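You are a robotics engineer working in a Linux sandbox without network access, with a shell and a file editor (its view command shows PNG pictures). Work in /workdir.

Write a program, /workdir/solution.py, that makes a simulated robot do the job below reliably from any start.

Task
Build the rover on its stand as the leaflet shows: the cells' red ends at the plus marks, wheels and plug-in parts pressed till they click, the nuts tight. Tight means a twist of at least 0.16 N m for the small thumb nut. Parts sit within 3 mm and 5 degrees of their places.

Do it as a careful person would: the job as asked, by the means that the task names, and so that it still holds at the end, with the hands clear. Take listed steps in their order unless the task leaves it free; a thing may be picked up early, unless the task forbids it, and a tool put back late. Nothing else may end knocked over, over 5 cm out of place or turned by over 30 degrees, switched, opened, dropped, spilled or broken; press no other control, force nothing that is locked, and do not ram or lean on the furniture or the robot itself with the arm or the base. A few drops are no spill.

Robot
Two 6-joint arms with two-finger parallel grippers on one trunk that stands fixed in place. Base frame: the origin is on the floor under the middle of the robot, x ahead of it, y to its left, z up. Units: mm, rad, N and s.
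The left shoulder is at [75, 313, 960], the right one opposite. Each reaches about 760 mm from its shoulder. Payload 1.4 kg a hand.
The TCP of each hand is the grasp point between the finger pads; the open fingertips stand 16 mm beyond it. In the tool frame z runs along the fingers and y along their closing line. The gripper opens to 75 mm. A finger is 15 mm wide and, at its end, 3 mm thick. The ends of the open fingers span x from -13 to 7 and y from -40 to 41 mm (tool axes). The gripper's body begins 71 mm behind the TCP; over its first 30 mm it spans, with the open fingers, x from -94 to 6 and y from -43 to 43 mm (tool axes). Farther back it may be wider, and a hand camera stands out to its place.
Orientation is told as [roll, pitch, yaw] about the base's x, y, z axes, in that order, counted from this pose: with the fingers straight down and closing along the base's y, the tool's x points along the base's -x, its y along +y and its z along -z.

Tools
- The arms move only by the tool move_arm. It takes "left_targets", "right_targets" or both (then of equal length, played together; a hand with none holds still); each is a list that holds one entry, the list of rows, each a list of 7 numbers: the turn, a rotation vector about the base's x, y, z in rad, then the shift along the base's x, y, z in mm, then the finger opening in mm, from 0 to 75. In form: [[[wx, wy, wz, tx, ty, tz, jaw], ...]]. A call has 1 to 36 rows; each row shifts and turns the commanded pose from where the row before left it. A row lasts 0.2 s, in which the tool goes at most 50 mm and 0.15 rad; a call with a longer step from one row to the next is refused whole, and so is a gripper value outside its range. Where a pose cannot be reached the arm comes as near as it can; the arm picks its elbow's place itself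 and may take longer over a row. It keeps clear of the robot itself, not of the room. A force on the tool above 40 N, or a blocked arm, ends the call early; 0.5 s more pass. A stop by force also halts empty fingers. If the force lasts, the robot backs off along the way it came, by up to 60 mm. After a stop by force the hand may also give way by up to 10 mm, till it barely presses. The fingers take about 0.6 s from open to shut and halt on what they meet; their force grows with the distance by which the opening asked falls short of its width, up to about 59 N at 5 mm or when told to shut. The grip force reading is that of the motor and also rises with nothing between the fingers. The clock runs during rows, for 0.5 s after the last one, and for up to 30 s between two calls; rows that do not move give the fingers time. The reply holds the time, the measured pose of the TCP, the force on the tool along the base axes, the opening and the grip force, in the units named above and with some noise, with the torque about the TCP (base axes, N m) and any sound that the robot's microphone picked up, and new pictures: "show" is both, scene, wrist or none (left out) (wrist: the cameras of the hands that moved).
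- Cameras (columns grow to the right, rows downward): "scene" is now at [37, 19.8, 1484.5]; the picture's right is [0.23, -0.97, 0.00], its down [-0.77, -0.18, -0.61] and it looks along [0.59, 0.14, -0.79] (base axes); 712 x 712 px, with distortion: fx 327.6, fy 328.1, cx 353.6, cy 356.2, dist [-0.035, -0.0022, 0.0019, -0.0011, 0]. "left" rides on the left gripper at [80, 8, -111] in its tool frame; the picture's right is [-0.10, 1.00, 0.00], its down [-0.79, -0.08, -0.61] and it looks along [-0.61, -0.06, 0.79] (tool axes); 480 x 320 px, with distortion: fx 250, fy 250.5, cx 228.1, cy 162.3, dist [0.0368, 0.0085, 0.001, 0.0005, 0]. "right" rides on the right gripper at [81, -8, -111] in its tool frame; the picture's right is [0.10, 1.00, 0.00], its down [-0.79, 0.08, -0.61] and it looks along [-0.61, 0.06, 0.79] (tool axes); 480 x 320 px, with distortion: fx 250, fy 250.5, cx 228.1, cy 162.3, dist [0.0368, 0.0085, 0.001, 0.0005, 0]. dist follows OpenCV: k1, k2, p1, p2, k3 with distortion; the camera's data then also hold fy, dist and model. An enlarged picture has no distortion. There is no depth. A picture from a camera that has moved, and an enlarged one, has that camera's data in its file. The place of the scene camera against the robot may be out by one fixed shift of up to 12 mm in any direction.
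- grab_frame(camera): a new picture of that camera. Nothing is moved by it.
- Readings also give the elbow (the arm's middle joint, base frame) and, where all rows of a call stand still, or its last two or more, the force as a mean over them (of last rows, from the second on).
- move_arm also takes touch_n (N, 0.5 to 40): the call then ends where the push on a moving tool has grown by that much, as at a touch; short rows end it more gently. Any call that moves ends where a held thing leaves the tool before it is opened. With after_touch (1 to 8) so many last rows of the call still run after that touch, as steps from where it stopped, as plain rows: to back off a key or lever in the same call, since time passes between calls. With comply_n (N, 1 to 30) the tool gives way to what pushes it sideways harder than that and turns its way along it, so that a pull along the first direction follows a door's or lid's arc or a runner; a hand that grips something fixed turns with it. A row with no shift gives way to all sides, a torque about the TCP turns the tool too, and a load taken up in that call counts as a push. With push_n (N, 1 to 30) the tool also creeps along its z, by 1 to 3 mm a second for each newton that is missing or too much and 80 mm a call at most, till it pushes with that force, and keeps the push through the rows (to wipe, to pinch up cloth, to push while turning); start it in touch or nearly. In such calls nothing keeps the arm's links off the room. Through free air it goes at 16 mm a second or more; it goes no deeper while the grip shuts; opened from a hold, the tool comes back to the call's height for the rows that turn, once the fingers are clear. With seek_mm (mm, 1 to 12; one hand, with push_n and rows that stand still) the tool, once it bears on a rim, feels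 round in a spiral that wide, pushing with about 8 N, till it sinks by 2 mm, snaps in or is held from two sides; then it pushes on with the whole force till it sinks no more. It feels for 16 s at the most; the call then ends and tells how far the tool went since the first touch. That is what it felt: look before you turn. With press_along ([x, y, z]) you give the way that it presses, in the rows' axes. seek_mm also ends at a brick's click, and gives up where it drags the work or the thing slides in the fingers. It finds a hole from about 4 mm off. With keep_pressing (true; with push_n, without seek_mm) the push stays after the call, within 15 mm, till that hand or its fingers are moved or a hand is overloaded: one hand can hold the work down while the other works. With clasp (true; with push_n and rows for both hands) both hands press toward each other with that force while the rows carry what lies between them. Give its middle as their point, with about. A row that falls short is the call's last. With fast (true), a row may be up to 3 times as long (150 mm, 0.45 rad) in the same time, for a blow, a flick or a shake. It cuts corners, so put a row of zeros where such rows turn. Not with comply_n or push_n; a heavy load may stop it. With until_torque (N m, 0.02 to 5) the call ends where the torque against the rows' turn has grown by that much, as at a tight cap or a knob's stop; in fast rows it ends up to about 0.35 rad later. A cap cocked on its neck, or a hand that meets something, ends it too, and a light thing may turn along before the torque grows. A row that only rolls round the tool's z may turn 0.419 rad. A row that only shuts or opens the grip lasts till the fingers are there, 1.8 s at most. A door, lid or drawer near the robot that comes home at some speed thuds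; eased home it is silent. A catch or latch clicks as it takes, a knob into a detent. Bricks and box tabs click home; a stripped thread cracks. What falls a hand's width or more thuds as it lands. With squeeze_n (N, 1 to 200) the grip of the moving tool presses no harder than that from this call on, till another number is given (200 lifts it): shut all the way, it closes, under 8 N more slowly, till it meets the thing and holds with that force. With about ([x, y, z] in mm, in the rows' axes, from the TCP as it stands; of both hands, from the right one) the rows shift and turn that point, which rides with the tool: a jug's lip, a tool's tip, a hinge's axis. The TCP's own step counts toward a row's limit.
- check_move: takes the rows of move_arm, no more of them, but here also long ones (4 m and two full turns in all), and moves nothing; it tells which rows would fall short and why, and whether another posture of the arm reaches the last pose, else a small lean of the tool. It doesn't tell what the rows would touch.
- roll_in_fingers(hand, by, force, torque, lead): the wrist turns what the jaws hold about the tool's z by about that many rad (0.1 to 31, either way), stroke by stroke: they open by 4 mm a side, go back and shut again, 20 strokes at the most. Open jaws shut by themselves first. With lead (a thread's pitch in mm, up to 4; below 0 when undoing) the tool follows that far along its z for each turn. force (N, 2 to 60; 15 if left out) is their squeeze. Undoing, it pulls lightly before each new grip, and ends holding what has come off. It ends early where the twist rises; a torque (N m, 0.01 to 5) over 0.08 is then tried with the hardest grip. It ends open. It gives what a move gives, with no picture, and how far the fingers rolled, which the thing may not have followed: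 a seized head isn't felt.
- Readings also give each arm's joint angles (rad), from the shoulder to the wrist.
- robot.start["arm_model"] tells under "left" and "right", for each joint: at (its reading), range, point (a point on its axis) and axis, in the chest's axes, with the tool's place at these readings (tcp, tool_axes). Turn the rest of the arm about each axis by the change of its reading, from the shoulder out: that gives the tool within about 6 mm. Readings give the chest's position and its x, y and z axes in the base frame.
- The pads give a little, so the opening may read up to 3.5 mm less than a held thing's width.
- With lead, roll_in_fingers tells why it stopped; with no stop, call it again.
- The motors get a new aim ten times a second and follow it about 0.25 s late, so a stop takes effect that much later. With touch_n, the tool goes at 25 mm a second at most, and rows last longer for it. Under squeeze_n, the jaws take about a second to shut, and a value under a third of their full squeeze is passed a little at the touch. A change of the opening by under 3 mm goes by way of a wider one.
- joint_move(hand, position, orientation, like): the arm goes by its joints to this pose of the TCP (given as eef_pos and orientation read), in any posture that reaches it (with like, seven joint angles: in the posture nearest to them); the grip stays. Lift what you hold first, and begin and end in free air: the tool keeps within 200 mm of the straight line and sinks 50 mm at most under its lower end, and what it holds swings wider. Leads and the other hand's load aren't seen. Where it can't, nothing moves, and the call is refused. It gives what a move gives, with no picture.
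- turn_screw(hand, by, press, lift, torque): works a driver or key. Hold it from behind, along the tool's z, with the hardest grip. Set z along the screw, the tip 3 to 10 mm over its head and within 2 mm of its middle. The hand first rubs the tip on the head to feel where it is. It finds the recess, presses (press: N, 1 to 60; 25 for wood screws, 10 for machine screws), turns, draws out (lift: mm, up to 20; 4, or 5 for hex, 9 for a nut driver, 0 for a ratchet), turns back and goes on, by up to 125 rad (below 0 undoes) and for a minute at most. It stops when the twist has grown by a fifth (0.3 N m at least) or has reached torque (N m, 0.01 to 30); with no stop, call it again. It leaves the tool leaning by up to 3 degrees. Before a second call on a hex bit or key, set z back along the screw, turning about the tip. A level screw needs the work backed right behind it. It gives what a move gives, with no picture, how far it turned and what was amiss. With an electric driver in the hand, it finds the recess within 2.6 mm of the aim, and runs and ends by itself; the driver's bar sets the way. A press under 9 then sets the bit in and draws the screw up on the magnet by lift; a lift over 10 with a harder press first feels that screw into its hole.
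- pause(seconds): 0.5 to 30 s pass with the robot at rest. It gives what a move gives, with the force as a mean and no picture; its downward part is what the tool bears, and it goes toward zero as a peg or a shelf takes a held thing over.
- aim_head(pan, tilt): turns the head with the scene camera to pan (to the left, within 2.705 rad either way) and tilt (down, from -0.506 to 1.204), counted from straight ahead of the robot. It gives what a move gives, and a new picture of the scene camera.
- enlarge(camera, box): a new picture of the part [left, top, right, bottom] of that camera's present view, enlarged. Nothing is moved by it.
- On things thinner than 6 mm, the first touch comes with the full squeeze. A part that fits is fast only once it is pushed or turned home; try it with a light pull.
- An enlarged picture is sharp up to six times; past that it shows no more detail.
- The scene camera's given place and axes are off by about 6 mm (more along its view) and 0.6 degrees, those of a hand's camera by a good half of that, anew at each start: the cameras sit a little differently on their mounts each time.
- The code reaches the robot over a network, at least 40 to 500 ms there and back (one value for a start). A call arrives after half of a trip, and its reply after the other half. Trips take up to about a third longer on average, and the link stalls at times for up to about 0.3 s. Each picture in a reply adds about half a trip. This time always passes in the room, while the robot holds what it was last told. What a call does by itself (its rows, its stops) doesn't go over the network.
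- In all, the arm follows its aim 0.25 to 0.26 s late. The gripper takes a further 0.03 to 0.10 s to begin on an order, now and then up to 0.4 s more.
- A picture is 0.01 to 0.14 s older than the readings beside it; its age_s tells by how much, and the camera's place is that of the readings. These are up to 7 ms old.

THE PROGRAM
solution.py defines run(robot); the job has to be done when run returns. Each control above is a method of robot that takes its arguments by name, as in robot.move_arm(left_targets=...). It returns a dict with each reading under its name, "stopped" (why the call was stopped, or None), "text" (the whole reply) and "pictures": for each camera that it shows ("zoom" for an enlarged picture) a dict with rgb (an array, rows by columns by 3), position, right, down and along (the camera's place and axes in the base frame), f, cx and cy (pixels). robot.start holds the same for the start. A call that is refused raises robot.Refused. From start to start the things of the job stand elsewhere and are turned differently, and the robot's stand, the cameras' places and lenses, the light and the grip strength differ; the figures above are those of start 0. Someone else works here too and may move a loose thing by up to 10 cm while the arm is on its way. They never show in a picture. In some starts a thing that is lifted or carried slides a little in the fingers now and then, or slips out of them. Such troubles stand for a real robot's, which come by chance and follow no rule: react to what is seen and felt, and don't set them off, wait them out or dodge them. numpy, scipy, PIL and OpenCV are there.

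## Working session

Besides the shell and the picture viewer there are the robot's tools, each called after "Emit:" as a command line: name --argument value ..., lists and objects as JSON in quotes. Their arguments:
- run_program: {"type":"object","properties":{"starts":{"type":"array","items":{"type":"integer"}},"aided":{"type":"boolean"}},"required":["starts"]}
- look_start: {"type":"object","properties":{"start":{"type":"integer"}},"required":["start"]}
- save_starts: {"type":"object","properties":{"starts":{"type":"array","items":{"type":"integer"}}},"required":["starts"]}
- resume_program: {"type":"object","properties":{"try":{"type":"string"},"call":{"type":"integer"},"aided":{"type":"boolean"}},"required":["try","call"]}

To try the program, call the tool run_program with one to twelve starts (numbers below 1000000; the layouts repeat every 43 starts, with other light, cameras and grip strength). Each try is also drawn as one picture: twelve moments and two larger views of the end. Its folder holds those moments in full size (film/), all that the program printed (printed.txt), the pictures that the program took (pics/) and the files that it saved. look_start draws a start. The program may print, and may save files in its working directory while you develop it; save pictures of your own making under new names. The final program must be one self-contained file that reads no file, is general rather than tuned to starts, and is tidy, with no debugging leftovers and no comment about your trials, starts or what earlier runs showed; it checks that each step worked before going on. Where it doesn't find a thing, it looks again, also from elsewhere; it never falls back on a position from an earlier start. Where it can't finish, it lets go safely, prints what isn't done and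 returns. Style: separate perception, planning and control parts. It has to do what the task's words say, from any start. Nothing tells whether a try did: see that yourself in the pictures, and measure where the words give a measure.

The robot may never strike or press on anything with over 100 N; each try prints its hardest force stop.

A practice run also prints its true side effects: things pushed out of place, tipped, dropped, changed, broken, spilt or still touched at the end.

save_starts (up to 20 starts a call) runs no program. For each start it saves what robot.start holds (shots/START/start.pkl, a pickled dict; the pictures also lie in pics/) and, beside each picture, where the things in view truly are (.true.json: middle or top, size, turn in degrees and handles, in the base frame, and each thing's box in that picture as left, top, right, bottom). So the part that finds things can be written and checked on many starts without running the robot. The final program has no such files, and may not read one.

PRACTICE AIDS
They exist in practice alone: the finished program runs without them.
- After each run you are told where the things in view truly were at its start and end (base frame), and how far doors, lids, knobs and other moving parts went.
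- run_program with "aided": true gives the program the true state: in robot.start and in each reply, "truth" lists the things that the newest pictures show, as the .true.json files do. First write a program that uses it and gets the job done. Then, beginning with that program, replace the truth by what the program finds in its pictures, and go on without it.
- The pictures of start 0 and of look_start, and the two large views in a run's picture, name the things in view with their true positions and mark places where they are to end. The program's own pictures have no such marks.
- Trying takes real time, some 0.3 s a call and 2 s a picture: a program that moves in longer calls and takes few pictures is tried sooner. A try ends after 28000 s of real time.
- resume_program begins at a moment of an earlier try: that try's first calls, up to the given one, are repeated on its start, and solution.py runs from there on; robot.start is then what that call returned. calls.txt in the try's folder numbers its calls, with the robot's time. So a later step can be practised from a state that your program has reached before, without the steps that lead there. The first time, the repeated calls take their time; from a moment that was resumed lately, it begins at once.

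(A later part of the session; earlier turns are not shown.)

```bash
cd /workdir; cat src/b_models.py; cat dev/use.sh
```

```text
from a_geometry import *


# ======================================================================
# The kit and the hand: shapes, colours, ways to hold each part, and the leaflet's steps
# ======================================================================

RED, BLACK, WHITE, HOLE = (180, 62, 56), (60, 60, 59), (232, 230, 222), (32, 20, 18)
MAT, WOOD, STEEL, BRASS = (48, 84, 64), (160, 137, 101), (160, 158, 150), (180, 132, 38)
TEAL, PURPLE, GREEN, BLUE = (42, 150, 142), (109, 59, 159), (50, 130, 66), (52, 84, 165)
ORANGE, YELLOW, NYLON, PLUG = (225, 119, 42), (235, 185, 32), (204, 201, 191), (38, 38, 38)

X, Y, Z = np.eye(3)
ALONG_Y, HALF_TURN = rot_x(-np.pi / 2), rot_z(np.pi)

CHASSIS_HEIGHT, BOARD_HEIGHT = 35.4, 10.0
POSTS = [(70, 0), (-16, 50), (-16, -50)]
POST_HEIGHT, DECK_LEVEL, DECK_THICKNESS = 39.5, 28.0, 5.0


def both_sides(solids):
    return solids + [Solid(s.points * [1, -1, 1], s.colour, s.plain, s.shiny) for s in solids]


def placed(solids, place=(0, 0, 0), axes=None):
    return [s.at(place, axes) for s in solids]


def keyed(half_x, half_y, cut):
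    """A rectangle with the corner cut off that keys a plug."""
    return [(half_x, -half_y), (half_x, half_y), (cut - half_x, half_y), (-half_x, half_y - cut), (-half_x, -half_y)]


def chassis_solids():
    """The chassis on its stand; z is 0 on the plate, and the rover's nose points along -x."""
    plate = rounded([(94, -66), (94, 66), (-52, 66), (-102, 48), (-102, -48), (-52, -66)], 8)
    solids = [prism(plate, -5, 0, RED), box(-100, 98.5, -54, 54, -CHASSIS_HEIGHT, 8.6 - CHASSIS_HEIGHT, (50, 45, 45)),
              cylinder(10.2, 0, 0.05, HOLE).at((-65, 0, 0)), prism(keyed(4.25, 18.25, 3.3), 0, 0.05, HOLE).at((-90, 0, 0))]
    for x in (-80, 80):
        solids += both_sides(placed([cylinder(3.5, 0, 0.05, (70, 30, 28), 16),
                                     cylinder(2, 0, 0.1, STEEL, 8, plain=True, shiny=True)], (x, 40, 0)))
    for x, y in POSTS:
        solids += placed([cylinder(2.85, 0, 30.2, (150, 45, 40), 12),
                          lathe([(2.85, 30.2), (2.85, 37.8), (2, POST_HEIGHT)], STEEL, 12, shiny=True)], (x, y, 0))
    cell_bay = [box(-9, 9, -32.2, 32.2, 0, 0.1, BLACK)] + both_sides(
        [box(-7.7, 7.7, 33.4, 36.3, 0, 13.8, BLACK), box(9.6, 12.2, 22.2, 27.7, 0, 9, BLACK),
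         box(-12.2, -9.6, 22.2, 27.7, 0, 9, BLACK)])
    plus = [box(-4.7, 4.7, -1.1, 1.1, 0, 0.1, WHITE), box(-1.1, 1.1, -4.7, 4.7, 0, 0.1, WHITE)]
    solids += placed(cell_bay, (-32, 0, 0)) + placed(cell_bay, (3, 0, 0))
    solids += placed(plus, (-35, -44, 0)) + placed(plus, (8, -44, 0))
    motor_bay = [box(-12.4, 12.4, 9.4, 62, 0, 0.1, BLACK), box(-12.5, 12.5, 6.7, 9.4, 0, 10.8, BLACK)]
    for s in (1, -1):
        motor_bay += [box(13.2 * s, 15.7 * s, 12.2, 21.7, 0, 10.6, BLACK), box(13.2 * s, 15.7 * s, 50.3, 62.4, 0, 10.6, BLACK),
                      box(6 * s, 15.6 * s, 62.6, 65.1, 0, 10.7, BLACK)]
    return solids + placed(both_sides(motor_bay), (39, 0, 0))


class Kind:
    """A type of part.

    pinches: (point between the pads, closing direction, width, cost) for each way to hold it.
    bites: (how far beyond the TCP that point lies, cost).
    axis: the axis about which it is round, if any. twins: further turns that map it onto itself.
    mark: the colour by which it is spotted. depth: how far it slides from first contact till it is home.
    push: the force in N with which it is first pressed, if it has to click.
    """

    def __init__(self, name, solids, pinches, mark, depth, push=0, axis=None, twins=(), bites=((11, 0), (13.5, 0.9))):
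        self.name, self.shape, self.pinches, self.mark, self.bites = name, Shape(solids), pinches, mark, bites
        self.depth, self.push, self.axis, self.twins = depth, push, axis, [np.eye(3), *twins]
        self.middle = (self.shape.points.min(axis=0) + self.shape.points.max(axis=0)) / 2
        self.radius = np.linalg.norm(self.shape.points - self.middle, axis=1).max()


def upright_pinches(x, heights, closing, width, cost=0.0):
    """Pinches one over the other: the higher, the less sure."""
    return [((x, 0, z), closing, width, cost + 0.25 * k) for k, z in enumerate(heights)]


CELL = Kind(
    "cell", placed([cylinder(8.85, -16.8, 32.5, TEAL), cylinder(8.85, -32.3, -16.8, (195, 54, 46)),
                    cylinder(7.3, 32, 32.6, STEEL, shiny=True)], axes=ALONG_Y),
    [((0, 0, 0), X, 18, 0), ((0, 11, 0), X, 18, 1.2), ((0, -11, 0), X, 18, 1.2), ((0, 0, 0), Y, 65, 2)],
    TEAL, 13.7, push=16, axis=Y, bites=((11, 0), (13, 0.5)))

MOTOR = Kind(
    "motor", [box(-12.5, 12.5, -22, 0, -12.5, 12.5, (170, 125, 35), shiny=True)] + placed(
        [cylinder(12.4, -51.8, -22, STEEL, shiny=True), cylinder(4.9, 0, 5.6, STEEL, 12, shiny=True),
         cylinder(2.5, 5.6, 16.4, STEEL, 12, shiny=True)], axes=ALONG_Y),
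    [((0, -26, 0), X, 25, 0), ((0, -26, 3), X, 25, 0.3)]
    + [((0, -30, 0), rot_y(a) @ X, 25, 0.5) for a in np.radians([-36, -30, -24, -18, -10, 10, 18, 24, 30, 36])],
    BRASS, 11, twins=[rot_y(k * np.pi / 2) for k in (1, 2, 3)], bites=((11, 0), (13.5, 0.5)))

WHEEL = Kind(
    "wheel", placed([lathe([(26, -9), (27.9, -7), (27.9, 7), (26, 9)], (48, 48, 48), 40),
                     cylinder(21, -9.1, 9.1, YELLOW, 32)], axes=ALONG_Y),
    [((0, 0, 0), X, 56, 0), ((0, 3, 0), X, 56, 1), ((0, -3, 0), X, 56, 1), ((0, 0, 20), Y, 18, 2)],
    YELLOW, 11, push=10, axis=Y, twins=[HALF_TURN], bites=((5, 0), (11, 0.5)))

SPACER = Kind(
    "spacer", [cylinder(6.2, -13.95, 13.95, (135, 122, 100), shiny=True), cylinder(6.18, -14, 14, STEEL, shiny=True),
               cylinder(3.3, -14.05, 14.05, (58, 55, 48), 16)],
    upright_pinches(0, (5, 8), X, 12) + [((3, 0, 0), Z, 28, 0.5)], STEEL, POST_HEIGHT, axis=Z, twins=[rot_x(np.pi)],
    bites=((9, 0), (11.5, 0.1), (14, 0.8)))

NUT = Kind(
    "nut", [cylinder(11.1, -6.5, 6.5, BRASS, shiny=True), cylinder(3.3, -6.55, 6.55, (60, 40, 15), 16)],
    upright_pinches(0, (1.5, 3, 4.5), X, 22.5) + [((4, 0, 0), Z, 13, 2)], BRASS, POST_HEIGHT - DECK_LEVEL - DECK_THICKNESS,
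    axis=Z, twins=[rot_x(np.pi)])

DECK = Kind(
    "deck", [prism(rounded([(84, -62), (84, 62), (-44, 62), (-44, -62)], 8), 0, DECK_THICKNESS, NYLON),
             prism(keyed(16.5, 21.6, 7), 5, 15, PLUG).at((20.2, 0, 0)), prism(keyed(8.5, 12.6, 6.4), 5, 15, PLUG).at((-28.7, 0, 0)),
             cylinder(9.45, 5, 15, PLUG).at((62.2, -41, 0))]
    + [cylinder(3.3, -0.05, 5.05, (58, 55, 48), 16).at((x, y, 0)) for x, y in POSTS],
    upright_pinches(20.2, (12.5, 14), Y, 43.2) + upright_pinches(20.2, (12.5, 14), X, 33, 0.1)
    + upright_pinches(-26.5, (12.5, 14), Y, 25.2, 1.5),
    NYLON, POST_HEIGHT - DECK_LEVEL)

LINE_SENSOR = Kind(
    "line sensor", [prism(keyed(4, 18, 3.3), 0, 9.5, PLUG), box(-6.9, 6.9, -22.9, 22.9, 9.5, 20.2, PURPLE)]
    + [box(1.6, 4.9, y - 1.65, y + 1.65, 20.2, 20.3, WHITE) for y in (-16, -8, 0, 8, 16)],
    upright_pinches(0, (16.5, 18), X, 14) + upright_pinches(0, (16.5, 18), Y, 46, 0.2)
    + [((x, 0, z), Y, 46, 1) for x in (-3.5, 3.5) for z in (12, 17)] + [((0, 0, 12), X, 14, 1)], PURPLE, 9.5, push=14)

CASTER = Kind(
    "caster", [lathe([(4, 0), (6, 2), (7.3, 4.5)], STEEL, 16, plain=True, shiny=True), cylinder(10, 4.5, 14.5, NYLON),
               lathe([(13.4, 14.5), (13.4, 25.5), (12.7, 26.2)], NYLON, 32)],
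    upright_pinches(0, (21, 22.5, 24), X, 27) + [((0, 0, 13.1), Z, 26.2, 1.5)], NYLON, 14.5, push=13, axis=Z)

MODULE = Kind(
    "control module", [prism(keyed(13, 18, 4.5), 0, 7.2, PLUG), box(-16.9, 16.9, -21.9, 21.9, 7.2, 16.5, GREEN),
                       box(-3.9, 10, -2.8, 11.1, 16.5, 17.7, BLACK), box(-5.3, 11.6, -4.3, 12.5, 16.5, 16.8, STEEL, shiny=True),
                       box(6.7, 15.6, -15.9, -7.9, 16.5, 19.3, STEEL, shiny=True),
                       box(-3.9, 0.2, -13.9, -9.9, 16.5, 18.4, (195, 54, 46))],
    upright_pinches(0, (13.5, 15), Y, 44) + upright_pinches(0, (13.5, 15), X, 34, 0.1) + [((0, 0, 10), Y, 44, 1)],
    GREEN, 7.2, push=16)

RANGER = Kind(
    "distance sensor", [prism(keyed(5, 10, 3.3), 0, 7.2, PLUG), box(-8.9, 8.9, -12.7, 12.7, 7.2, 14.4, BLUE),
                        box(3.1, 6, -21.8, 21.8, 15, 34.7, BLUE)]
    + both_sides(placed([cylinder(7.9, -7.85, 3.1, STEEL, shiny=True), cylinder(6.25, -7.95, -7.85, PLUG)],
                        (0, 12.5, 25.4), rot_y(np.pi / 2))),
    upright_pinches(2.5, (23, 27), Y, 43.6) + [((-1, 0, 25.4), Y, 43.6, 1)], BLUE, 7.2, push=16)

BEACON = Kind(
    "beacon", [cylinder(6.5, 0, 7, PLUG), cylinder(10.6, 7, 11.8, PLUG),
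               lathe([(10.4, 11.8), (10.4, 23.8), (9.7, 26.4), (7.8, 28.3), (5.2, 29)], ORANGE)],
    upright_pinches(0, (17, 20), X, 21) + [((0, 0, 14.5), Z, 29, 1.5)], ORANGE, 7, push=16, axis=Z)


class Seat:
    """Where a part belongs, in the chassis's frame, and the direction from which it comes."""

    def __init__(self, name, kind, place, axes=None, entry=Z):
        self.name, self.kind, self.pose, self.entry = name, kind, pose(place, axes), entry


ON_DECK = DECK_LEVEL + 7.8
POST_NAMES = ("rear", "left", "right")
STEPS = [
    Seat("rear cell", CELL, (3, 0, 9)), Seat("front cell", CELL, (-32, 0, 9)),
    Seat("line sensor", LINE_SENSOR, (-90, 0, -9.5)), Seat("caster", CASTER, (-65, 0, -14.5)),
    Seat("left motor", MOTOR, (39, 62, 12.5)), Seat("right motor", MOTOR, (39, -62, 12.5), HALF_TURN),
    Seat("left wheel", WHEEL, (39, 76.6, 12.5), entry=Y), Seat("right wheel", WHEEL, (39, -76.6, 12.5), HALF_TURN, -Y),
    *[Seat(name + " spacer", SPACER, (x, y, 14)) for name, (x, y) in zip(POST_NAMES, POSTS)],
    Seat("deck", DECK, (0, 0, DECK_LEVEL)),
    *[Seat(name + " nut", NUT, (x, y, DECK_LEVEL + DECK_THICKNESS + 6.5)) for name, (x, y) in zip(POST_NAMES, POSTS)],
    Seat("beacon", BEACON, (62.2, -41, ON_DECK)), Seat("distance sensor", RANGER, (-28.7, 0, ON_DECK)),
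    Seat("control module", MODULE, (20.2, 0, ON_DECK))]


class Tray:
    """A wooden board with nests for parts; z is 0 on its top. side is +1 left of the chassis."""

    def __init__(self, side, bounds, fittings, nests):
        self.side, self.bounds = side, bounds
        self.nests = [(kind, pose(place, axes)) for kind, place, axes in nests]
        rims = [rim.at((*at[:2, 3], 0), at[:3, :3]) for kind, at in self.nests for rim in NEST_RIMS.get(kind, [])]
        self.shape = Shape([box(*bounds, -BOARD_HEIGHT, 0, WOOD)] + fittings + rims)


def rim(x0, x1, y0, y1, height):
    return box(x0, x1, y0, y1, 0, height, (140, 115, 85), plain=True)


NEST_RIMS = {
    CELL: both_sides([rim(9.5, 15, 22, 28, 6), rim(-15, -9.5, 22, 28, 6)]),
    MOTOR: [rim(s * 13.2, s * 19, y0, y1, 8) for s in (1, -1) for y0, y1 in ((-50, -40), (-12, 3))],
    WHEEL: both_sides([rim(-17, 17, 9.5, 12.5, 8)]) + [rim(s * 20, s * 26, -9, 9, 8) for s in (1, -1)],
    LINE_SENSOR: [rim(-7.5, 7.5, -21.5, 21.5, 6)], MODULE: [rim(-17, 17, -22, 22, 5)],
    RANGER: [rim(-9, 9, -13, 13, 5)], BEACON: [rim(-7.5, 7.5, -7.5, 7.5, 5)]}

TRAYS = [
    Tray(+1, (-255, 44.3, -60, 179.7),
         placed([cylinder(14.9, 0, 16.7, (175, 152, 113)), cylinder(10.8, 16.7, 16.75, (85, 68, 45))], (-215.2, -5, 0))
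         + [cylinder(2.2, 0, 8, STEEL, 8, plain=True, shiny=True).at((0, y, 0)) for y in (0, 60, 120)],
         [(CELL, (-219, 119.6, 9), None), (CELL, (-164, 119.6, 9), None), (LINE_SENSOR, (-155, -5, 0), None),
          (MOTOR, (-85, 31.9, 12.5), None), (WHEEL, (-81.2, 130.1, 28), None)]),
    Tray(-1, (-104.8, 194.6, -144.8, 94.8), [],
         [(NUT, (0, y, 6.5), None) for y in (-60, 0, 60)]
         + [(MODULE, (57, 50, 0), None), (RANGER, (115, 50, 0), None), (BEACON, (167, 50, 0), None),
            (DECK, (91.8, -73.1, 12), None), (MOTOR, (-70, 13.2, 12.5), HALF_TURN), (WHEEL, (-53.8, -95.1, 28), HALF_TURN)])]

CHASSIS = Shape(chassis_solids())

# A finger's cross-sections in the tool frame: z, its span in x, and its span in y beyond half the opening.
FINGER_SECTIONS = np.array([(16, -5, 4.7, 0.3, 2.2), (14.3, -6.1, 6.3, -0.15, 2.45), (-13.35, -32.5, 6.3, 0.9, 7.5),
                            (-40.6, -57.2, 5.65, 3.2, 19.6), (-53.8, -86, 6.3, 3.3, 24.3), (-68, -88, 6.4, 3.9, 24.3)])
PINCH_POINT = np.array([0, 0, 11.0])
WIDEST_JAW = 75.0


def finger_shape(side):
    rings = [[(x, side * y, z) for x in (x0, x1) for y in (y0, y1)] for z, x0, x1, y0, y1 in FINGER_SECTIONS]
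    return Shape([Solid(a + b, (52, 52, 54)) for a, b in zip(rings, rings[1:])])


FINGERS = {side: finger_shape(side) for side in (1, -1)}
PALM = Shape([box(-94, 6, -43, 43, -100, -68, None, plain=True)])

# The plate that carries the robot's arms, in the base frame.
PLATE_FRONT, PLATE_SIDE, PLATE_TOP = 153.0, 438.0, 878.0
PLATE = Shape([box(-100, PLATE_FRONT, -PLATE_SIDE, PLATE_SIDE, PLATE_TOP - 60, PLATE_TOP, None, plain=True)])
#!/bin/bash
# usage: use.sh 'python expression in s giving the steps' [real seconds]
cat > /workdir/solution.py <<EOT
import os; os.environ['OMP_NUM_THREADS']=os.environ['OPENBLAS_NUM_THREADS']='1'
import sys; sys.path[:0]=['/workdir/dev','/workdir/src']
import rig
def run(robot):
    s=int(os.getcwd().split('start')[-1].split('/')[0].split('_')[0])
    rig.drive(robot,$1,${2:-1e9})
EOT
```

```bash
cd /workdir; cat src/d_bench.py; cat dev/rig.py
```

```text
from c_vision import *


# ======================================================================
# Perception: what lies where on the bench
# ======================================================================

class Trouble(Exception):
    """A step did not work."""


class Part(Body):
    """A part of the kit.

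    seat is set once it is mounted. A level part rests flat on one surface; a rough one has only been made out from afar.
    """

    def __init__(self, kind, at, level=True, rough=False, merit=0.0):
        super().__init__(kind.shape, at)
        self.kind, self.seat, self.level, self.rough, self.merit = kind, None, level, rough, merit

    @property
    def freedom(self):
        return spread((1, 1, 4), (3, 3, 0.7)) if self.level else spread(6, 3)

    @property
    def middle(self):
        return apply(self.pose, self.kind.middle)


def tint(rgb):
    """Hue and saturation as log ratios, and the log of the brightness."""
    logs = np.log(np.asarray(rgb, np.float32) + 12)
    level = logs.mean(axis=-1)
    return logs - level[..., None], level


@functools.cache
def resting_turns(kind):
    """The turns in which a part can rest on a level surface, without repeats."""
    hulls = [ConvexHull(s.points) for s in kind.shape.solids]
    weight = np.average([h.points.mean(axis=0) for h in hulls], axis=0, weights=[h.volume for h in hulls])
    points = kind.shape.points - weight
    downs = []
    for down in sorted(ConvexHull(points).equations[:, :3], key=lambda n: -abs(n[2])):
        level = Rotation.align_vectors([-Z], [down])[0].as_matrix()
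        tipped = unit(np.array([(0.16 * np.cos(a), 0.16 * np.sin(a), -1) for a in np.arange(8) * np.pi / 4])) @ level
        if (points @ tipped.T).max(axis=0).min() < (points @ down).max() - 0.05:
            continue
        same = [t @ down for t in kind.twins]
        if not any(length(d - s) < 0.2 if kind.axis is None else abs((d - s) @ kind.axis) < 0.1
                   for d, _ in downs for s in same):
            downs.append((down, level))
    return [level for _, level in downs]


class Bench:
    """The known things, in a frame near the robot's base frame in which the mat is level."""

    def __init__(self, chassis):
        self.chassis = Body(CHASSIS, chassis)
        self.level = chassis[2, 3] - CHASSIS_HEIGHT
        self.mat = Body(Shape([box(-900, 900, -1200, 1200, -5, 0, MAT, plain=True)]),
                        pose((*chassis[:2, 3], self.level)), weight=0)
        self.plate = Body(PLATE, np.eye(4), weight=0)
        self.trays, self.obstacles, self.parts, self.refuted = [], [], [], []
        self.front = chassis[0, 3] - 110

    def fixtures(self):
        return [self.mat, self.plate, self.chassis] + self.trays

    def bodies(self, without=()):
        return [b for b in self.fixtures() + self.parts if b not in without]

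    def loose(self, kind):
        return [p for p in self.parts if p.kind is kind and p.seat is None]

    def mounted(self, seat):
        return next((p for p in self.parts if p.seat is seat), None)

    def lose(self, part):
        self.parts.remove(part)
        if part.rough:
            self.refuted.append(part)

    def lacking(self):
        kinds = [seat.kind for seat in STEPS]
        for part in self.parts:
            kinds.remove(part.kind)
        return kinds

    def floors(self, place, reach):
        """The heights of the surfaces that lie within reach of a place."""
        levels, covered = [], False
        for body in [p for p in self.parts if p.kind is DECK] + [self.chassis] + self.trays:
            corners = body.shape.solids[0].points
            local = apply(inverse(body.pose), place)[:2]
            outside = np.max([corners.min(axis=0)[:2] - local, local - corners.max(axis=0)[:2]])
            if outside < reach and not covered:
                levels.append(body.pose[2, 3] + corners[:, 2].max())
            covered |= outside < -reach
        return levels + [self.level] * (not covered)

    def top_view(self, view, camera, height, half=(300, 700), cell=2.0):
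        """The picture laid flat on a level plane round the chassis, and the place of each of its cells."""
        x, y = np.meshgrid(np.arange(-half[0], half[0], cell), np.arange(-half[1], half[1], cell), indexing="ij")
        places = np.stack([x + self.chassis.pose[0, 3], y + self.chassis.pose[1, 3], np.full(x.shape, height)], axis=-1)
        pixels = view.pixels(apply(inverse(camera), places))
        return view.colours(pixels, 1.2) * view.holds(pixels)[..., None], places


class Survey:
    """Finds the chassis, the trays, the nested parts and the big obstacles with the head's camera."""

    AIMS = [(0, 1.0), (0, 0.75), (0.6, 0.9), (-0.6, 0.9), (0, 1.2)]
    AREA = np.array([(x, y, z) for x in (-230, 230) for y in (-480, 510) for z in (-35, 10)])
    TILE = 142

    def __init__(self, robot):
        self.robot = robot
        self.wide = self.camera = None

    def enlarged(self, points):
        """A sharp view of the region round some points."""
        pixels = np.clip(self.wide.pixels(apply(inverse(self.camera), points)), 0, self.wide.size)
        low, high = pixels.min(axis=0), pixels.max(axis=0)
        counts = np.maximum(np.ceil((high - low) / (self.TILE - 8)), 1).astype(int)
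        pictures = []
        for tile in np.ndindex(*counts):
            middle = low + (high - low) * (np.array(tile) + 0.5) / counts
            corner = np.clip(middle - self.TILE / 2, 0, self.wide.size - self.TILE).astype(int)
            reply = self.robot.enlarge(camera="scene", box=[*corner.tolist(), *(corner + self.TILE).tolist()])
            pictures.append(reply["pictures"]["zoom"])
        return View.joined(pictures, self.wide)

    def whole(self, bench):
        return self.enlarged(self.AREA + bench.chassis.pose[:3, 3])

    def run(self):
        """Returns the bench and the view in which it was found."""
        for pan, tilt in self.AIMS:
            self.wide = View(self.robot.aim_head(pan=pan, tilt=tilt)["pictures"]["scene"])
            for guess in self.red_plates():
                self.camera = self.wide.reported
                view = self.enlarged(self.AREA + guess)
                bench = self.find_chassis(view, guess)
                if bench:
                    self.find_trays(view, bench)
                    self.find_obstacles(bench)
                    return bench, view
        raise Trouble("the chassis is nowhere to be seen")

    def again(self, bench):
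        """A new view of the bench, from which the loose parts that have gone are struck off."""
        view = self.whole(bench)
        self.camera = Fit([view], self.camera, spread(0.1, 1), bench.fixtures()).refine((6, 3, 2)).camera
        bench.parts = [p for p in bench.parts if p.seat or still_there(view, self.camera, bench, p).support > 0.3]
        return view

    def red_plates(self):
        """The places of the largest red patches, taken to be as large as the chassis."""
        r, g, b = np.moveaxis(self.wide.image.astype(float), 2, 0)
        red = ((r > 2.3 * g) & (r > 2.0 * b) & (g < 1.5 * b) & (r > 50)).astype(np.uint8)
        patches = [cv2.convexHull(c) for c in cv2.findContours(red, cv2.RETR_EXTERNAL, cv2.CHAIN_APPROX_SIMPLE)[0]]
        plate = ConvexHull(CHASSIS.solids[0].points[:, :2]).volume
        for patch in sorted(patches, key=cv2.contourArea, reverse=True)[:2]:
            rays = self.wide.rays(patch[:, 0]) @ self.wide.reported[:3, :3].T
            if cv2.contourArea(patch) > 500 and rays[:, 2].max() < -0.2:
                flat = rays / -rays[:, 2:]
                drop = np.sqrt(plate / ConvexHull(flat[:, :2]).volume)
                yield self.wide.reported[:3, 3] + drop * (flat.min(axis=0) + flat.max(axis=0)) / 2

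    def find_chassis(self, view, guess):
        for yaw in np.radians([0, 10, -10, 20, -20]):
            bench = Bench(pose(guess, rot_z(yaw)))
            chassis = Body(CHASSIS, bench.chassis.pose, spread((0, 0, 6), 30))
            fit = Fit([view], self.wide.reported, spread((0.6, 0.6, 0), 0), [chassis, bench.mat])
            fit.slide(40, chassis).refine((24, 16, 12, 6, 3, 2))
            if chassis.support > 0.5:
                self.camera = fit.camera
                return Bench(chassis.pose)
        return None

    def find_trays(self, view, bench):
        colours, places = bench.top_view(view, self.camera, bench.level + BOARD_HEIGHT)
        wooden = (np.linalg.norm(tint(colours)[0] - tint(WOOD)[0], axis=2) < 0.25) & (colours[..., 0] > 45)
        wooden = np.float32(wooden & (places[..., 0] > PLATE_FRONT + 25))
        cell, across = places[1, 0, 0] - places[0, 0, 0], places[..., 1] - bench.chassis.pose[1, 3]
        for tray in TRAYS:
            x0, x1, y0, y1 = tray.bounds
            size = np.array([y1 - y0, x1 - x0]) / cell
            inner, outer = (cv2.boxFilter(wooden, -1, tuple((size + rim).astype(int)), normalize=False,
                                          borderType=cv2.BORDER_CONSTANT) for rim in (0, 16))
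            score = (2 * inner - outer) * (np.abs(across * tray.side - 230) < 150)
            middle = places[np.unravel_index(score.argmax(), score.shape)]
            tries = []
            for yaw in heading(bench.chassis.pose) + np.radians([0, 3, -3, 7, -7]):
                at = pose(middle, rot_z(yaw)) @ pose((-(x0 + x1) / 2, -(y0 + y1) / 2, 0))
                board = Body(tray.shape, at, spread((0, 0, 4), (10, 10, 0)))
                nested = [Body(kind.shape, at @ nest, leader=board) for kind, nest in tray.nests]
                fit = Fit([view], self.camera, spread(0.1, 1.5), [board, *nested, *bench.fixtures()])
                fit.slide(20, board).refine((16, 12, 6, 3, 2))
                tries.append((np.median([b.support for b in [board] + nested]), board.pose, fit.camera))
                if tries[-1][0] > 0.6:
                    break
            support, at, camera = max(tries, key=lambda t: t[0])
            if support > 0.35:
                self.camera = camera
                bench.trays.append(Body(tray.shape, at))
                bench.parts += [Part(kind, at @ nest) for kind, nest in tray.nests]
        fits = [still_there(view, self.camera, bench, p) for p in bench.parts]
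        bench.parts = [Part(p.kind, fit.pose) for p, fit in zip(bench.parts, fits) if fit.support > 0.45]

    def find_obstacles(self, bench):
        """Wall off the leaflet behind the chassis and the orange cloth beside the trays."""
        colours, places = bench.top_view(self.wide, self.camera, bench.level, (450, 900))
        if bench.trays:
            wood = np.vstack([apply(b.pose, b.shape.solids[0].points[4:] * 0.8) for b in bench.trays])
            colours = colours * WOOD / np.median(self.wide.colours(self.wide.pixels(apply(inverse(self.camera), wood))[None], 1.2)[0], axis=0)
        hue, level = tint(colours)
        x0, y0 = bench.chassis.pose[:2, 3]
        green = (np.linalg.norm(hue - tint(MAT)[0], axis=2) < 0.2) & (np.abs(places[..., 1] - y0) < 400)
        bench.front = np.min(places[green.sum(axis=1) > 50, 0, 0], initial=bench.front)
        pale = (np.linalg.norm(hue, axis=2) < 0.17) & (level > tint(WOOD)[1] - 0.3)
        for tray in bench.trays:
            corners, local = tray.shape.solids[0].points[:, :2], apply(inverse(tray.pose), places)[..., :2]
            pale &= np.any((local < corners.min(axis=0) - 25) | (local > corners.max(axis=0) + 25), axis=2)
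        pale = cv2.morphologyEx(np.uint8(pale & (places[..., 0] > x0 + 110)), cv2.MORPH_OPEN, np.ones((5, 21)))
        solids = []
        for y in np.arange(y0 - 360, y0 + 360, 30):
            strip = places[(pale > 0) & (np.abs(places[..., 1] - y - 15) < 15)]
            if len(strip):
                solids.append(box(strip[:, 0].min() - 5, x0 + 600, y, y + 30, bench.level, bench.level + 300, WHITE))
        cloth = np.uint8(np.linalg.norm(hue - tint(ORANGE)[0], axis=2) < 0.3)
        cloth = cv2.morphologyEx(cloth, cv2.MORPH_OPEN, np.ones((17, 17)))
        for patch in cv2.findContours(cloth, cv2.RETR_EXTERNAL, cv2.CHAIN_APPROX_SIMPLE)[0]:
            corners = cv2.approxPolyDP(cv2.convexHull(patch), 2, True)[:, 0]
            solids.append(prism(places[corners[:, 1], corners[:, 0], :2], bench.level, bench.level + 55, ORANGE))
        bench.obstacles = [Body(Shape([s]), np.eye(4), weight=0) for s in solids]


def still_there(view, camera, bench, part):
    """A part fitted where it was last seen."""
    body = Body(part.shape, part.pose, spread((0.5, 0.5, 3), (2, 2, 0.2)))
    Fit([view], camera, None, [body] + hiding(bench.bodies([part]), part.middle, 150)).refine((6, 3, 2))
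    return body


def hiding(bodies, place, reach):
    """Copies of the bodies near a place that only hide things."""
    return [Body(b.shape, b.pose, riding=b.riding, weight=0) for b in bodies
            if b.riding or not isinstance(b, Part) or length(b.middle - place) < reach + b.kind.radius]


def resemblance(hue, level, colour, darker=0.3):
    """From 0 to 1: how like a colour each pixel is; shade may make it darker."""
    wanted_hue, wanted_level = tint(colour)
    off_hue = np.sum((hue - wanted_hue) ** 2, axis=-1) / (0.13 + 0.17 * np.linalg.norm(wanted_hue, axis=-1)) ** 2
    off_level = np.maximum(np.maximum(level - wanted_level - 0.3, wanted_level - darker - level), 0) / 0.25
    return np.exp(-(off_hue + off_level ** 2) / 2)


class Search:
    """Looks in one view for parts that lie anywhere on the bench, whichever way up."""

    def __init__(self, view, camera, bench, hand=()):
        self.view, self.camera, self.bench, self.hand = view, camera, bench, list(hand)
        self.shrink = max(1.0, view.f / (camera[2, 3] - bench.level) * 0.8)
        small = cv2.resize(view.image, None, fx=1 / self.shrink, fy=1 / self.shrink, interpolation=cv2.INTER_AREA)
        self.size = np.array(small.shape[1::-1])
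        expected, known = self.painted()
        small = small / self.light(small, expected, known)
        self.hue, self.level = tint(small)
        green = np.linalg.norm(self.hue - tint(MAT)[0], axis=2) < 0.25
        mat = resemblance(self.hue, self.level, np.median(small[green], axis=0) if green.sum() > 2000 else MAT, 0.8)
        wood = resemblance(self.hue, self.level, WOOD, 0.8) ** 2
        on_mat = cv2.morphologyEx(np.uint8(mat > 0.6), cv2.MORPH_OPEN, np.ones((7, 7))) | np.all(expected == WOOD, axis=2)
        inside = np.zeros(known.shape, np.uint8)
        if on_mat.any():
            cv2.fillConvexPoly(inside, cv2.convexHull(cv2.findNonZero(on_mat)), 1)
        things = resemblance(self.hue, self.level, expected, 0.8) * np.any(expected != MAT, axis=2) * np.any(expected != WOOD, axis=2)
        self.explained = np.max([mat, wood, cv2.dilate(np.float32(things), np.ones((3, 3))), known, 1 - inside], axis=0)

    def painted(self):
        """A rough picture of the known things, and the pixels of which nothing can be expected."""
        expected, known = np.full((*self.size[::-1], 3), MAT, np.uint8), np.zeros(self.size[::-1], np.uint8)
        for body in self.bench.bodies([self.bench.mat]) + self.bench.obstacles + self.hand:
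            for solid in body.shape.solids:
                points = apply(body.seen_from(self.camera), solid.points)
                if points[:, 2].min() > 5:
                    outline = cv2.convexHull(np.int32(np.round(self.view.pixels(points) / self.shrink)))
                    if solid.shiny or not body.weight or isinstance(body, Part):
                        cv2.fillConvexPoly(known, outline, 1)
                    elif not solid.plain:
                        cv2.fillConvexPoly(expected, outline, solid.colour)
        return expected, cv2.dilate(known, np.ones((5, 5)))

    @staticmethod
    def light(small, expected, known):
        """The picture's brightness and cast, from the trays or else the mat."""
        for colour in (WOOD, MAT):
            seen = small[np.all(expected == colour, axis=2) & (known == 0)]
            seen = seen[np.linalg.norm(tint(seen)[0] - tint(colour)[0], axis=1) < 0.35]
            if len(seen) > 2000:
                return np.maximum(np.median(seen, axis=0) / colour, 0.2).astype(np.float32)
        return np.ones(3, np.float32)

    def ray(self, cell):
        return self.camera[:3, :3] @ self.view.rays((np.asarray(cell) + 0.5) * self.shrink - 0.5)

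    def met(self, cell, height):
        """Where the ray through a cell of the small picture reaches a height."""
        ray = self.ray(cell)
        return self.camera[:3, 3] + ray * (height - self.camera[2, 3]) / min(ray[2], -0.05)

    def cell_of(self, points):
        return (self.view.pixels(apply(inverse(self.camera), points)) + 0.5) / self.shrink - 0.5

    def spots(self, kind):
        """Cells at which the part's colour shows and no known thing accounts for it."""
        odd = np.float32(np.maximum(resemblance(self.hue, self.level, kind.mark, 0.6) - self.explained, 0))
        odd = cv2.morphologyEx(odd, cv2.MORPH_OPEN, np.ones((2, 2)))
        scale = self.view.f / length(self.met(self.size / 2, self.bench.level) - self.camera[:3, 3]) / self.shrink
        size = max(0.3 * kind.radius * scale, 2)
        score = cv2.GaussianBlur(odd, (0, 0), size) - cv2.GaussianBlur(odd, (0, 0), 3 * size)
        for _ in range(8):
            cell = np.unravel_index(score.argmax(), score.shape)[::-1]
            if score[cell[::-1]] < 0.03:
                return
            yield cell
            cv2.circle(score, tuple(map(int, cell)), int(3 * size), 0, -1)

    def evidence(self, kind, at, reach):
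        """How much better a part explains the colours than what is known: in all, for each cell, and at which shift."""
        corners = self.cell_of(apply(at, kind.shape.points))
        low, high = np.floor(corners.min(axis=0)).astype(int), np.ceil(corners.max(axis=0)).astype(int) + 1
        if np.any(high - low > self.size) or np.any(high < 0) or np.any(low > self.size):
            return 0.0, 0.0, np.zeros(2)
        cells = np.stack(np.meshgrid(np.arange(low[0], high[0]), np.arange(low[1], high[1])), axis=-1)
        faces = first_faces(self.view, inverse(self.camera) @ at, kind.shape, (cells.reshape(-1, 2) + 0.5) * self.shrink - 0.5)
        mirrors_floor = kind.shape.shiny & (kind.shape.planes[:, :3] @ at[2, :3] < 0.3)
        solids = np.where((faces < 0) | mirrors_floor[faces], -1, kind.shape.owner[faces]).reshape(cells.shape[:2])
        rows, columns = (np.clip(np.arange(a - reach, b + reach), 0, n - 1) for a, b, n in zip(low[::-1], high[::-1], self.size[::-1]))
        window = np.ix_(rows, columns)
        hue, level, explained = self.hue[window], self.level[window], self.explained[window]
        total = np.zeros((2 * reach + 1,) * 2, np.float32)
        for k in np.unique(solids[solids >= 0]):
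            gain = resemblance(hue, level, kind.shape.solids[k].colour, 0.6) - explained
            total += cv2.matchTemplate(np.float32(gain), np.float32(solids == k), cv2.TM_CCORR)
        best = np.unravel_index(total.argmax(), total.shape)
        return total[best], total[best] / max((solids >= 0).sum(), 1), np.array(best[::-1]) - reach

    def guesses(self, kind, cell):
        """Resting poses at a spot, the likeliest first."""
        floor = self.bench.floors(self.met(cell, self.bench.level + 15), 0)[0]
        rated = []
        for rest in resting_turns(kind):
            heights = (kind.shape.points - kind.middle) @ rest[2]
            middle = self.met(cell, floor + 0.8 * np.ptp(heights))
            middle[2] = floor - heights.min()
            reach = int((0.5 * kind.radius + 2) * self.view.f / length(middle - self.camera[:3, 3]) / self.shrink)
            upright = kind.axis is not None and abs(rest[2] @ kind.axis) > 0.99
            turned = []
            for yaw in [0] if upright else np.radians(np.arange(0, 360, 15)):
                axes = rot_z(yaw) @ rest
                total, each, shift = self.evidence(kind, pose(middle - axes @ kind.middle, axes), reach)
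                at = pose(self.met(self.cell_of(middle) + shift, middle[2]) - axes @ kind.middle, axes)
                turned.append((each * max(total, 0) ** 0.5, at))
            rated += [t for k, t in enumerate(turned) if t[0] >= max(turned[k - 1][0], turned[(k + 1) % len(turned)][0])]
        rated.sort(key=lambda r: -r[0])
        return [at for score, at in rated[:8] if score > max(0.4 * rated[0][0], 1.5)]

    def settled(self, kind, at):
        """The guess fitted as lying level on each surface near it, and as leaning if things are near."""
        eye, middle = self.camera[:3, 3], apply(at, kind.middle)
        bottom = apply(at, kind.shape.points)[:, 2].min()
        others = hiding(self.bench.bodies(), middle, 60) + self.hand
        floors = self.bench.floors(middle, kind.radius)
        crowded = len(floors) > 1 or floors[0] > self.bench.level + 1
        for floor, level in itertools.product(floors, (True, False)):
            if not level and not (len(floors) > 1 or crowded and self.hand):
                continue
            start = shifted(at, (middle - eye) * (floor - bottom) / (middle - eye)[2])
            body = Body(kind.shape, start, spread((1.5, 1.5, 10), (4, 4, 0.5)) if level else spread(10, (4, 4, 2)))
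            Fit([self.view], self.camera, None, [body] + others).refine((8, 4, 3, 2))
            total, each, _ = self.evidence(kind, body.pose, 0)
            gap = abs(apply(body.pose, kind.shape.points)[:, 2].min() - floor)
            if not level and gap < 4.5 and length(body.pose[2, :3] - at[2, :3]) < 0.05:
                continue
            borne = min(abs(floor - f) for f in self.bench.floors(apply(body.pose, kind.middle), 2)) < 1
            upright = (-0.25 * (not self.hand) if kind is SPACER else 0.15) * (body.pose[2, 2] > 0.9)
            merit = body.support * body.count / (body.count + 10) + each + upright - 0.03 * gap
            yield total, Part(kind, body.pose, level, True, merit - (0.06 if not level else 0 if borne else 0.3))

    def candidates(self, kind, wanted=lambda place: True):
        """The ways in which the best spot can be read as a part of this kind, the likeliest first."""
        found = [[]]
        for cell in self.spots(kind):
            if wanted(self.met(cell, self.bench.level + 15)):
                fits = [f for at in self.guesses(kind, cell) for f in self.settled(kind, at)]
                found.append([p for total, p in sorted(fits, key=lambda f: -f[1].merit * max(f[0], 0) ** 0.1) if p.merit > 0.8])
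                if found[-1] and found[-1][0].merit > 1.35:
                    break
        return max(found, key=lambda parts: parts[0].merit if parts else 0)

    def complete(self):
        """Look for every part that the bench lacks; the big ones first, as they hide the small ones."""
        for kind in sorted(self.bench.lacking(), key=lambda k: (k is SPACER, -k.radius)):
            refuted = [p.middle for p in self.bench.refuted if p.kind is kind]
            for part in self.candidates(kind, lambda place: sum(length(place - r) < 20 for r in refuted) < 2)[:1]:
                self.bench.parts.append(part)
                outline = cv2.convexHull(np.int32(np.round(self.cell_of(apply(part.pose, kind.shape.points)))))
                cv2.fillConvexPoly(self.explained, outline, 1)
                cv2.polylines(self.explained, [outline], True, 1, 3)
                note("found", kind.name, part.middle, part.pose[2, 2], part.level, part.merit)
"""Development harness: call log and data for offline overlays."""
import sys,os,pickle,time,re,builtins,traceback
from h_work import *
import h_work, f_eyes
class TimeUp(BaseException): pass
class Logged:
    limit=1e9
    def __init__(s,robot): s.r=robot; s.start=robot.start; s.Refused=robot.Refused; s.n=0; s.t=0; s.pic=3
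    def __getattr__(s,name):
        f=getattr(s.r,name)
        def call(**k):
            if time.time()-T0>s.limit: raise TimeUp()
            r=f(**k); s.n+=1; s.t=r.get('t',s.t); s.pic+=len(r.get('pictures') or ())
            known=r'^(t|stops so far|\w+ joints allow a turn.*|left_\S+|right_\S+|left_joint angles|right_joint angles|left_mean force|right_mean force|chest position|chest axes|head pan, tilt):'
            extra=[l for l in r['text'].split('\n') if l.strip() and not re.match(known,l) and 'every row is in reach' not in l] if name not in('grab_frame','enlarge','aim_head') else []
            t=' | '.join(extra).replace('the force on the tool changed by as much as was asked; the commanded pose now lies on the row\'s line, as far along as the tool got','touch').replace('; the commanded pose is now the measured one','')
            if extra or r.get('stopped'): LOG.write(f"   [{s.n} {name} {({a:b for a,b in k.items() if 'targets' not in a and a not in('show','squeeze_n')}) or ''}] {t[:400]}\n"); LOG.flush()
            return r
        return call
def fmt(x):
    if isinstance(x,Carry):
        c=x; a,b=c.start@c.grasp,c.goal@c.grasp; d=lambda T:(int(np.degrees(np.arccos(min(1,-T[2,2])))),int(np.degrees(np.arcsin(T[2,1]))),int(np.degrees(np.arcsin(-T[2,:3]@c.arm.mount[:3,2]))),round(float(c.arm.margin(c.arm.calibration.joints(T))),2))
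        return f"{c.arm.name} cost {c.cost:.1f} w{c.width:.0f} +{c.opening-c.width:.0f} +{c.release-c.width:.0f} {d(a)} {d(b)} from {c.start[:3,3].round()}"+('' if c.seat else f' -> {c.goal[:3,3].round()}')
    if isinstance(x,np.ndarray):
        if x.shape==(6,): return '<'+' '.join(f'{v:.1f}' for v in np.degrees(x[:3]))+' | '+' '.join(f'{v:.1f}' for v in x[3:])+'>'
        return '['+' '.join(f'{v:.1f}' for v in x.ravel())+']'
    if isinstance(x,list): return '['+' '.join(map(fmt,x))+']'
    return f'{x:.2f}' if isinstance(x,(float,np.floating)) else str(x)
ROBOT=None; LOG=None; T0=time.time()
def note(*a): LOG.write(f'{ROBOT.n} '+' '.join(map(fmt,a))+'\n'); LOG.flush()
def stamp(label): note('===',label,'t',int(ROBOT.t),'cpu',int(time.process_time()),'real',int(time.time()-T0))
def state(bench):
    return dict(chassis=bench.chassis.pose,front=bench.front,trays=[([t.shape for t in TRAYS].index(b.shape),b.pose) for b in bench.trays],
                obstacles=[b.shape.solids[0].points for b in bench.obstacles],parts=[(p.kind.name,p.pose,p.seat and p.seat.name,p.level,p.rough) for p in bench.parts])
def install(robot):
    global ROBOT,LOG
    ROBOT=Logged(robot); LOG=open('log.txt','w'); data=open('looks.pkl','wb')
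    for m in list(sys.modules.values()):
        if getattr(m,'__file__',None) and m.__file__.startswith('/workdir/src'): m.note=note; m.print=lambda *a: note('!!',*a)
    def dump(**k): pickle.dump(dict(n=ROBOT.n,pic=ROBOT.pic,**k),data); data.flush()
    place,fit,plan=Sight.place_camera,Sight.fit,Planner.next_carry
    def place_camera(self):
        arm=self.arm; before=dict(guess=arm.pose@arm.mount,expected=arm.calibration.spread(arm.q,(arm.pose@arm.mount)[:3,3]))
        ok=place(self)
        dump(what='look',arm=arm.name,q=arm.q,ok=ok,mount=arm.mount,width=arm.width,camera=arm.pose@arm.mount,views=len(self.views),bench=state(self.bench),
             part=self.bench.parts.index(self.part) if self.part in self.bench.parts else None,hold=arm.hold if arm.load is not None else None,**before)
        return ok
    def logged_fit(self,at,*a,**k):
        b=fit(self,at,*a,**k); dump(what='fit',start=at,pose=b.pose,support=b.support,count=b.count); return b
    def next_carry(self,seat):
        dump(what='plan',seat=seat.name,bench=state(self.bench),arms=[(a.q,a.mount,a.calibration.state,a.shunned) for a in self.arms]); return plan(self,seat)
    Sight.place_camera,Sight.fit,Planner.next_carry=place_camera,logged_fit,next_carry
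    return ROBOT
def drive(robot,steps,upto=1e9):
    robot=install(robot); robot.limit=upto
    try:
        b=Builder(robot); stamp('surveyed'); b.prepare(); stamp('prepared'); failed=0
        for k in steps:
            try: ok=b.mount(STEPS[k])
            except Exception:
                ok=False; LOG.write(traceback.format_exc()); print(traceback.format_exc()[-300:]); b.hands.recover(b.carry)
            stamp(STEPS[k].name+(' OK' if ok else ' FAILED'))
            if not ok: print('failed',STEPS[k].name); failed+=1
            if failed: break
        b.stand_clear(); stamp('end')
    except TimeUp: stamp('time up')
    except Exception: LOG.write(traceback.format_exc()); print(traceback.format_exc()[-600:])
```

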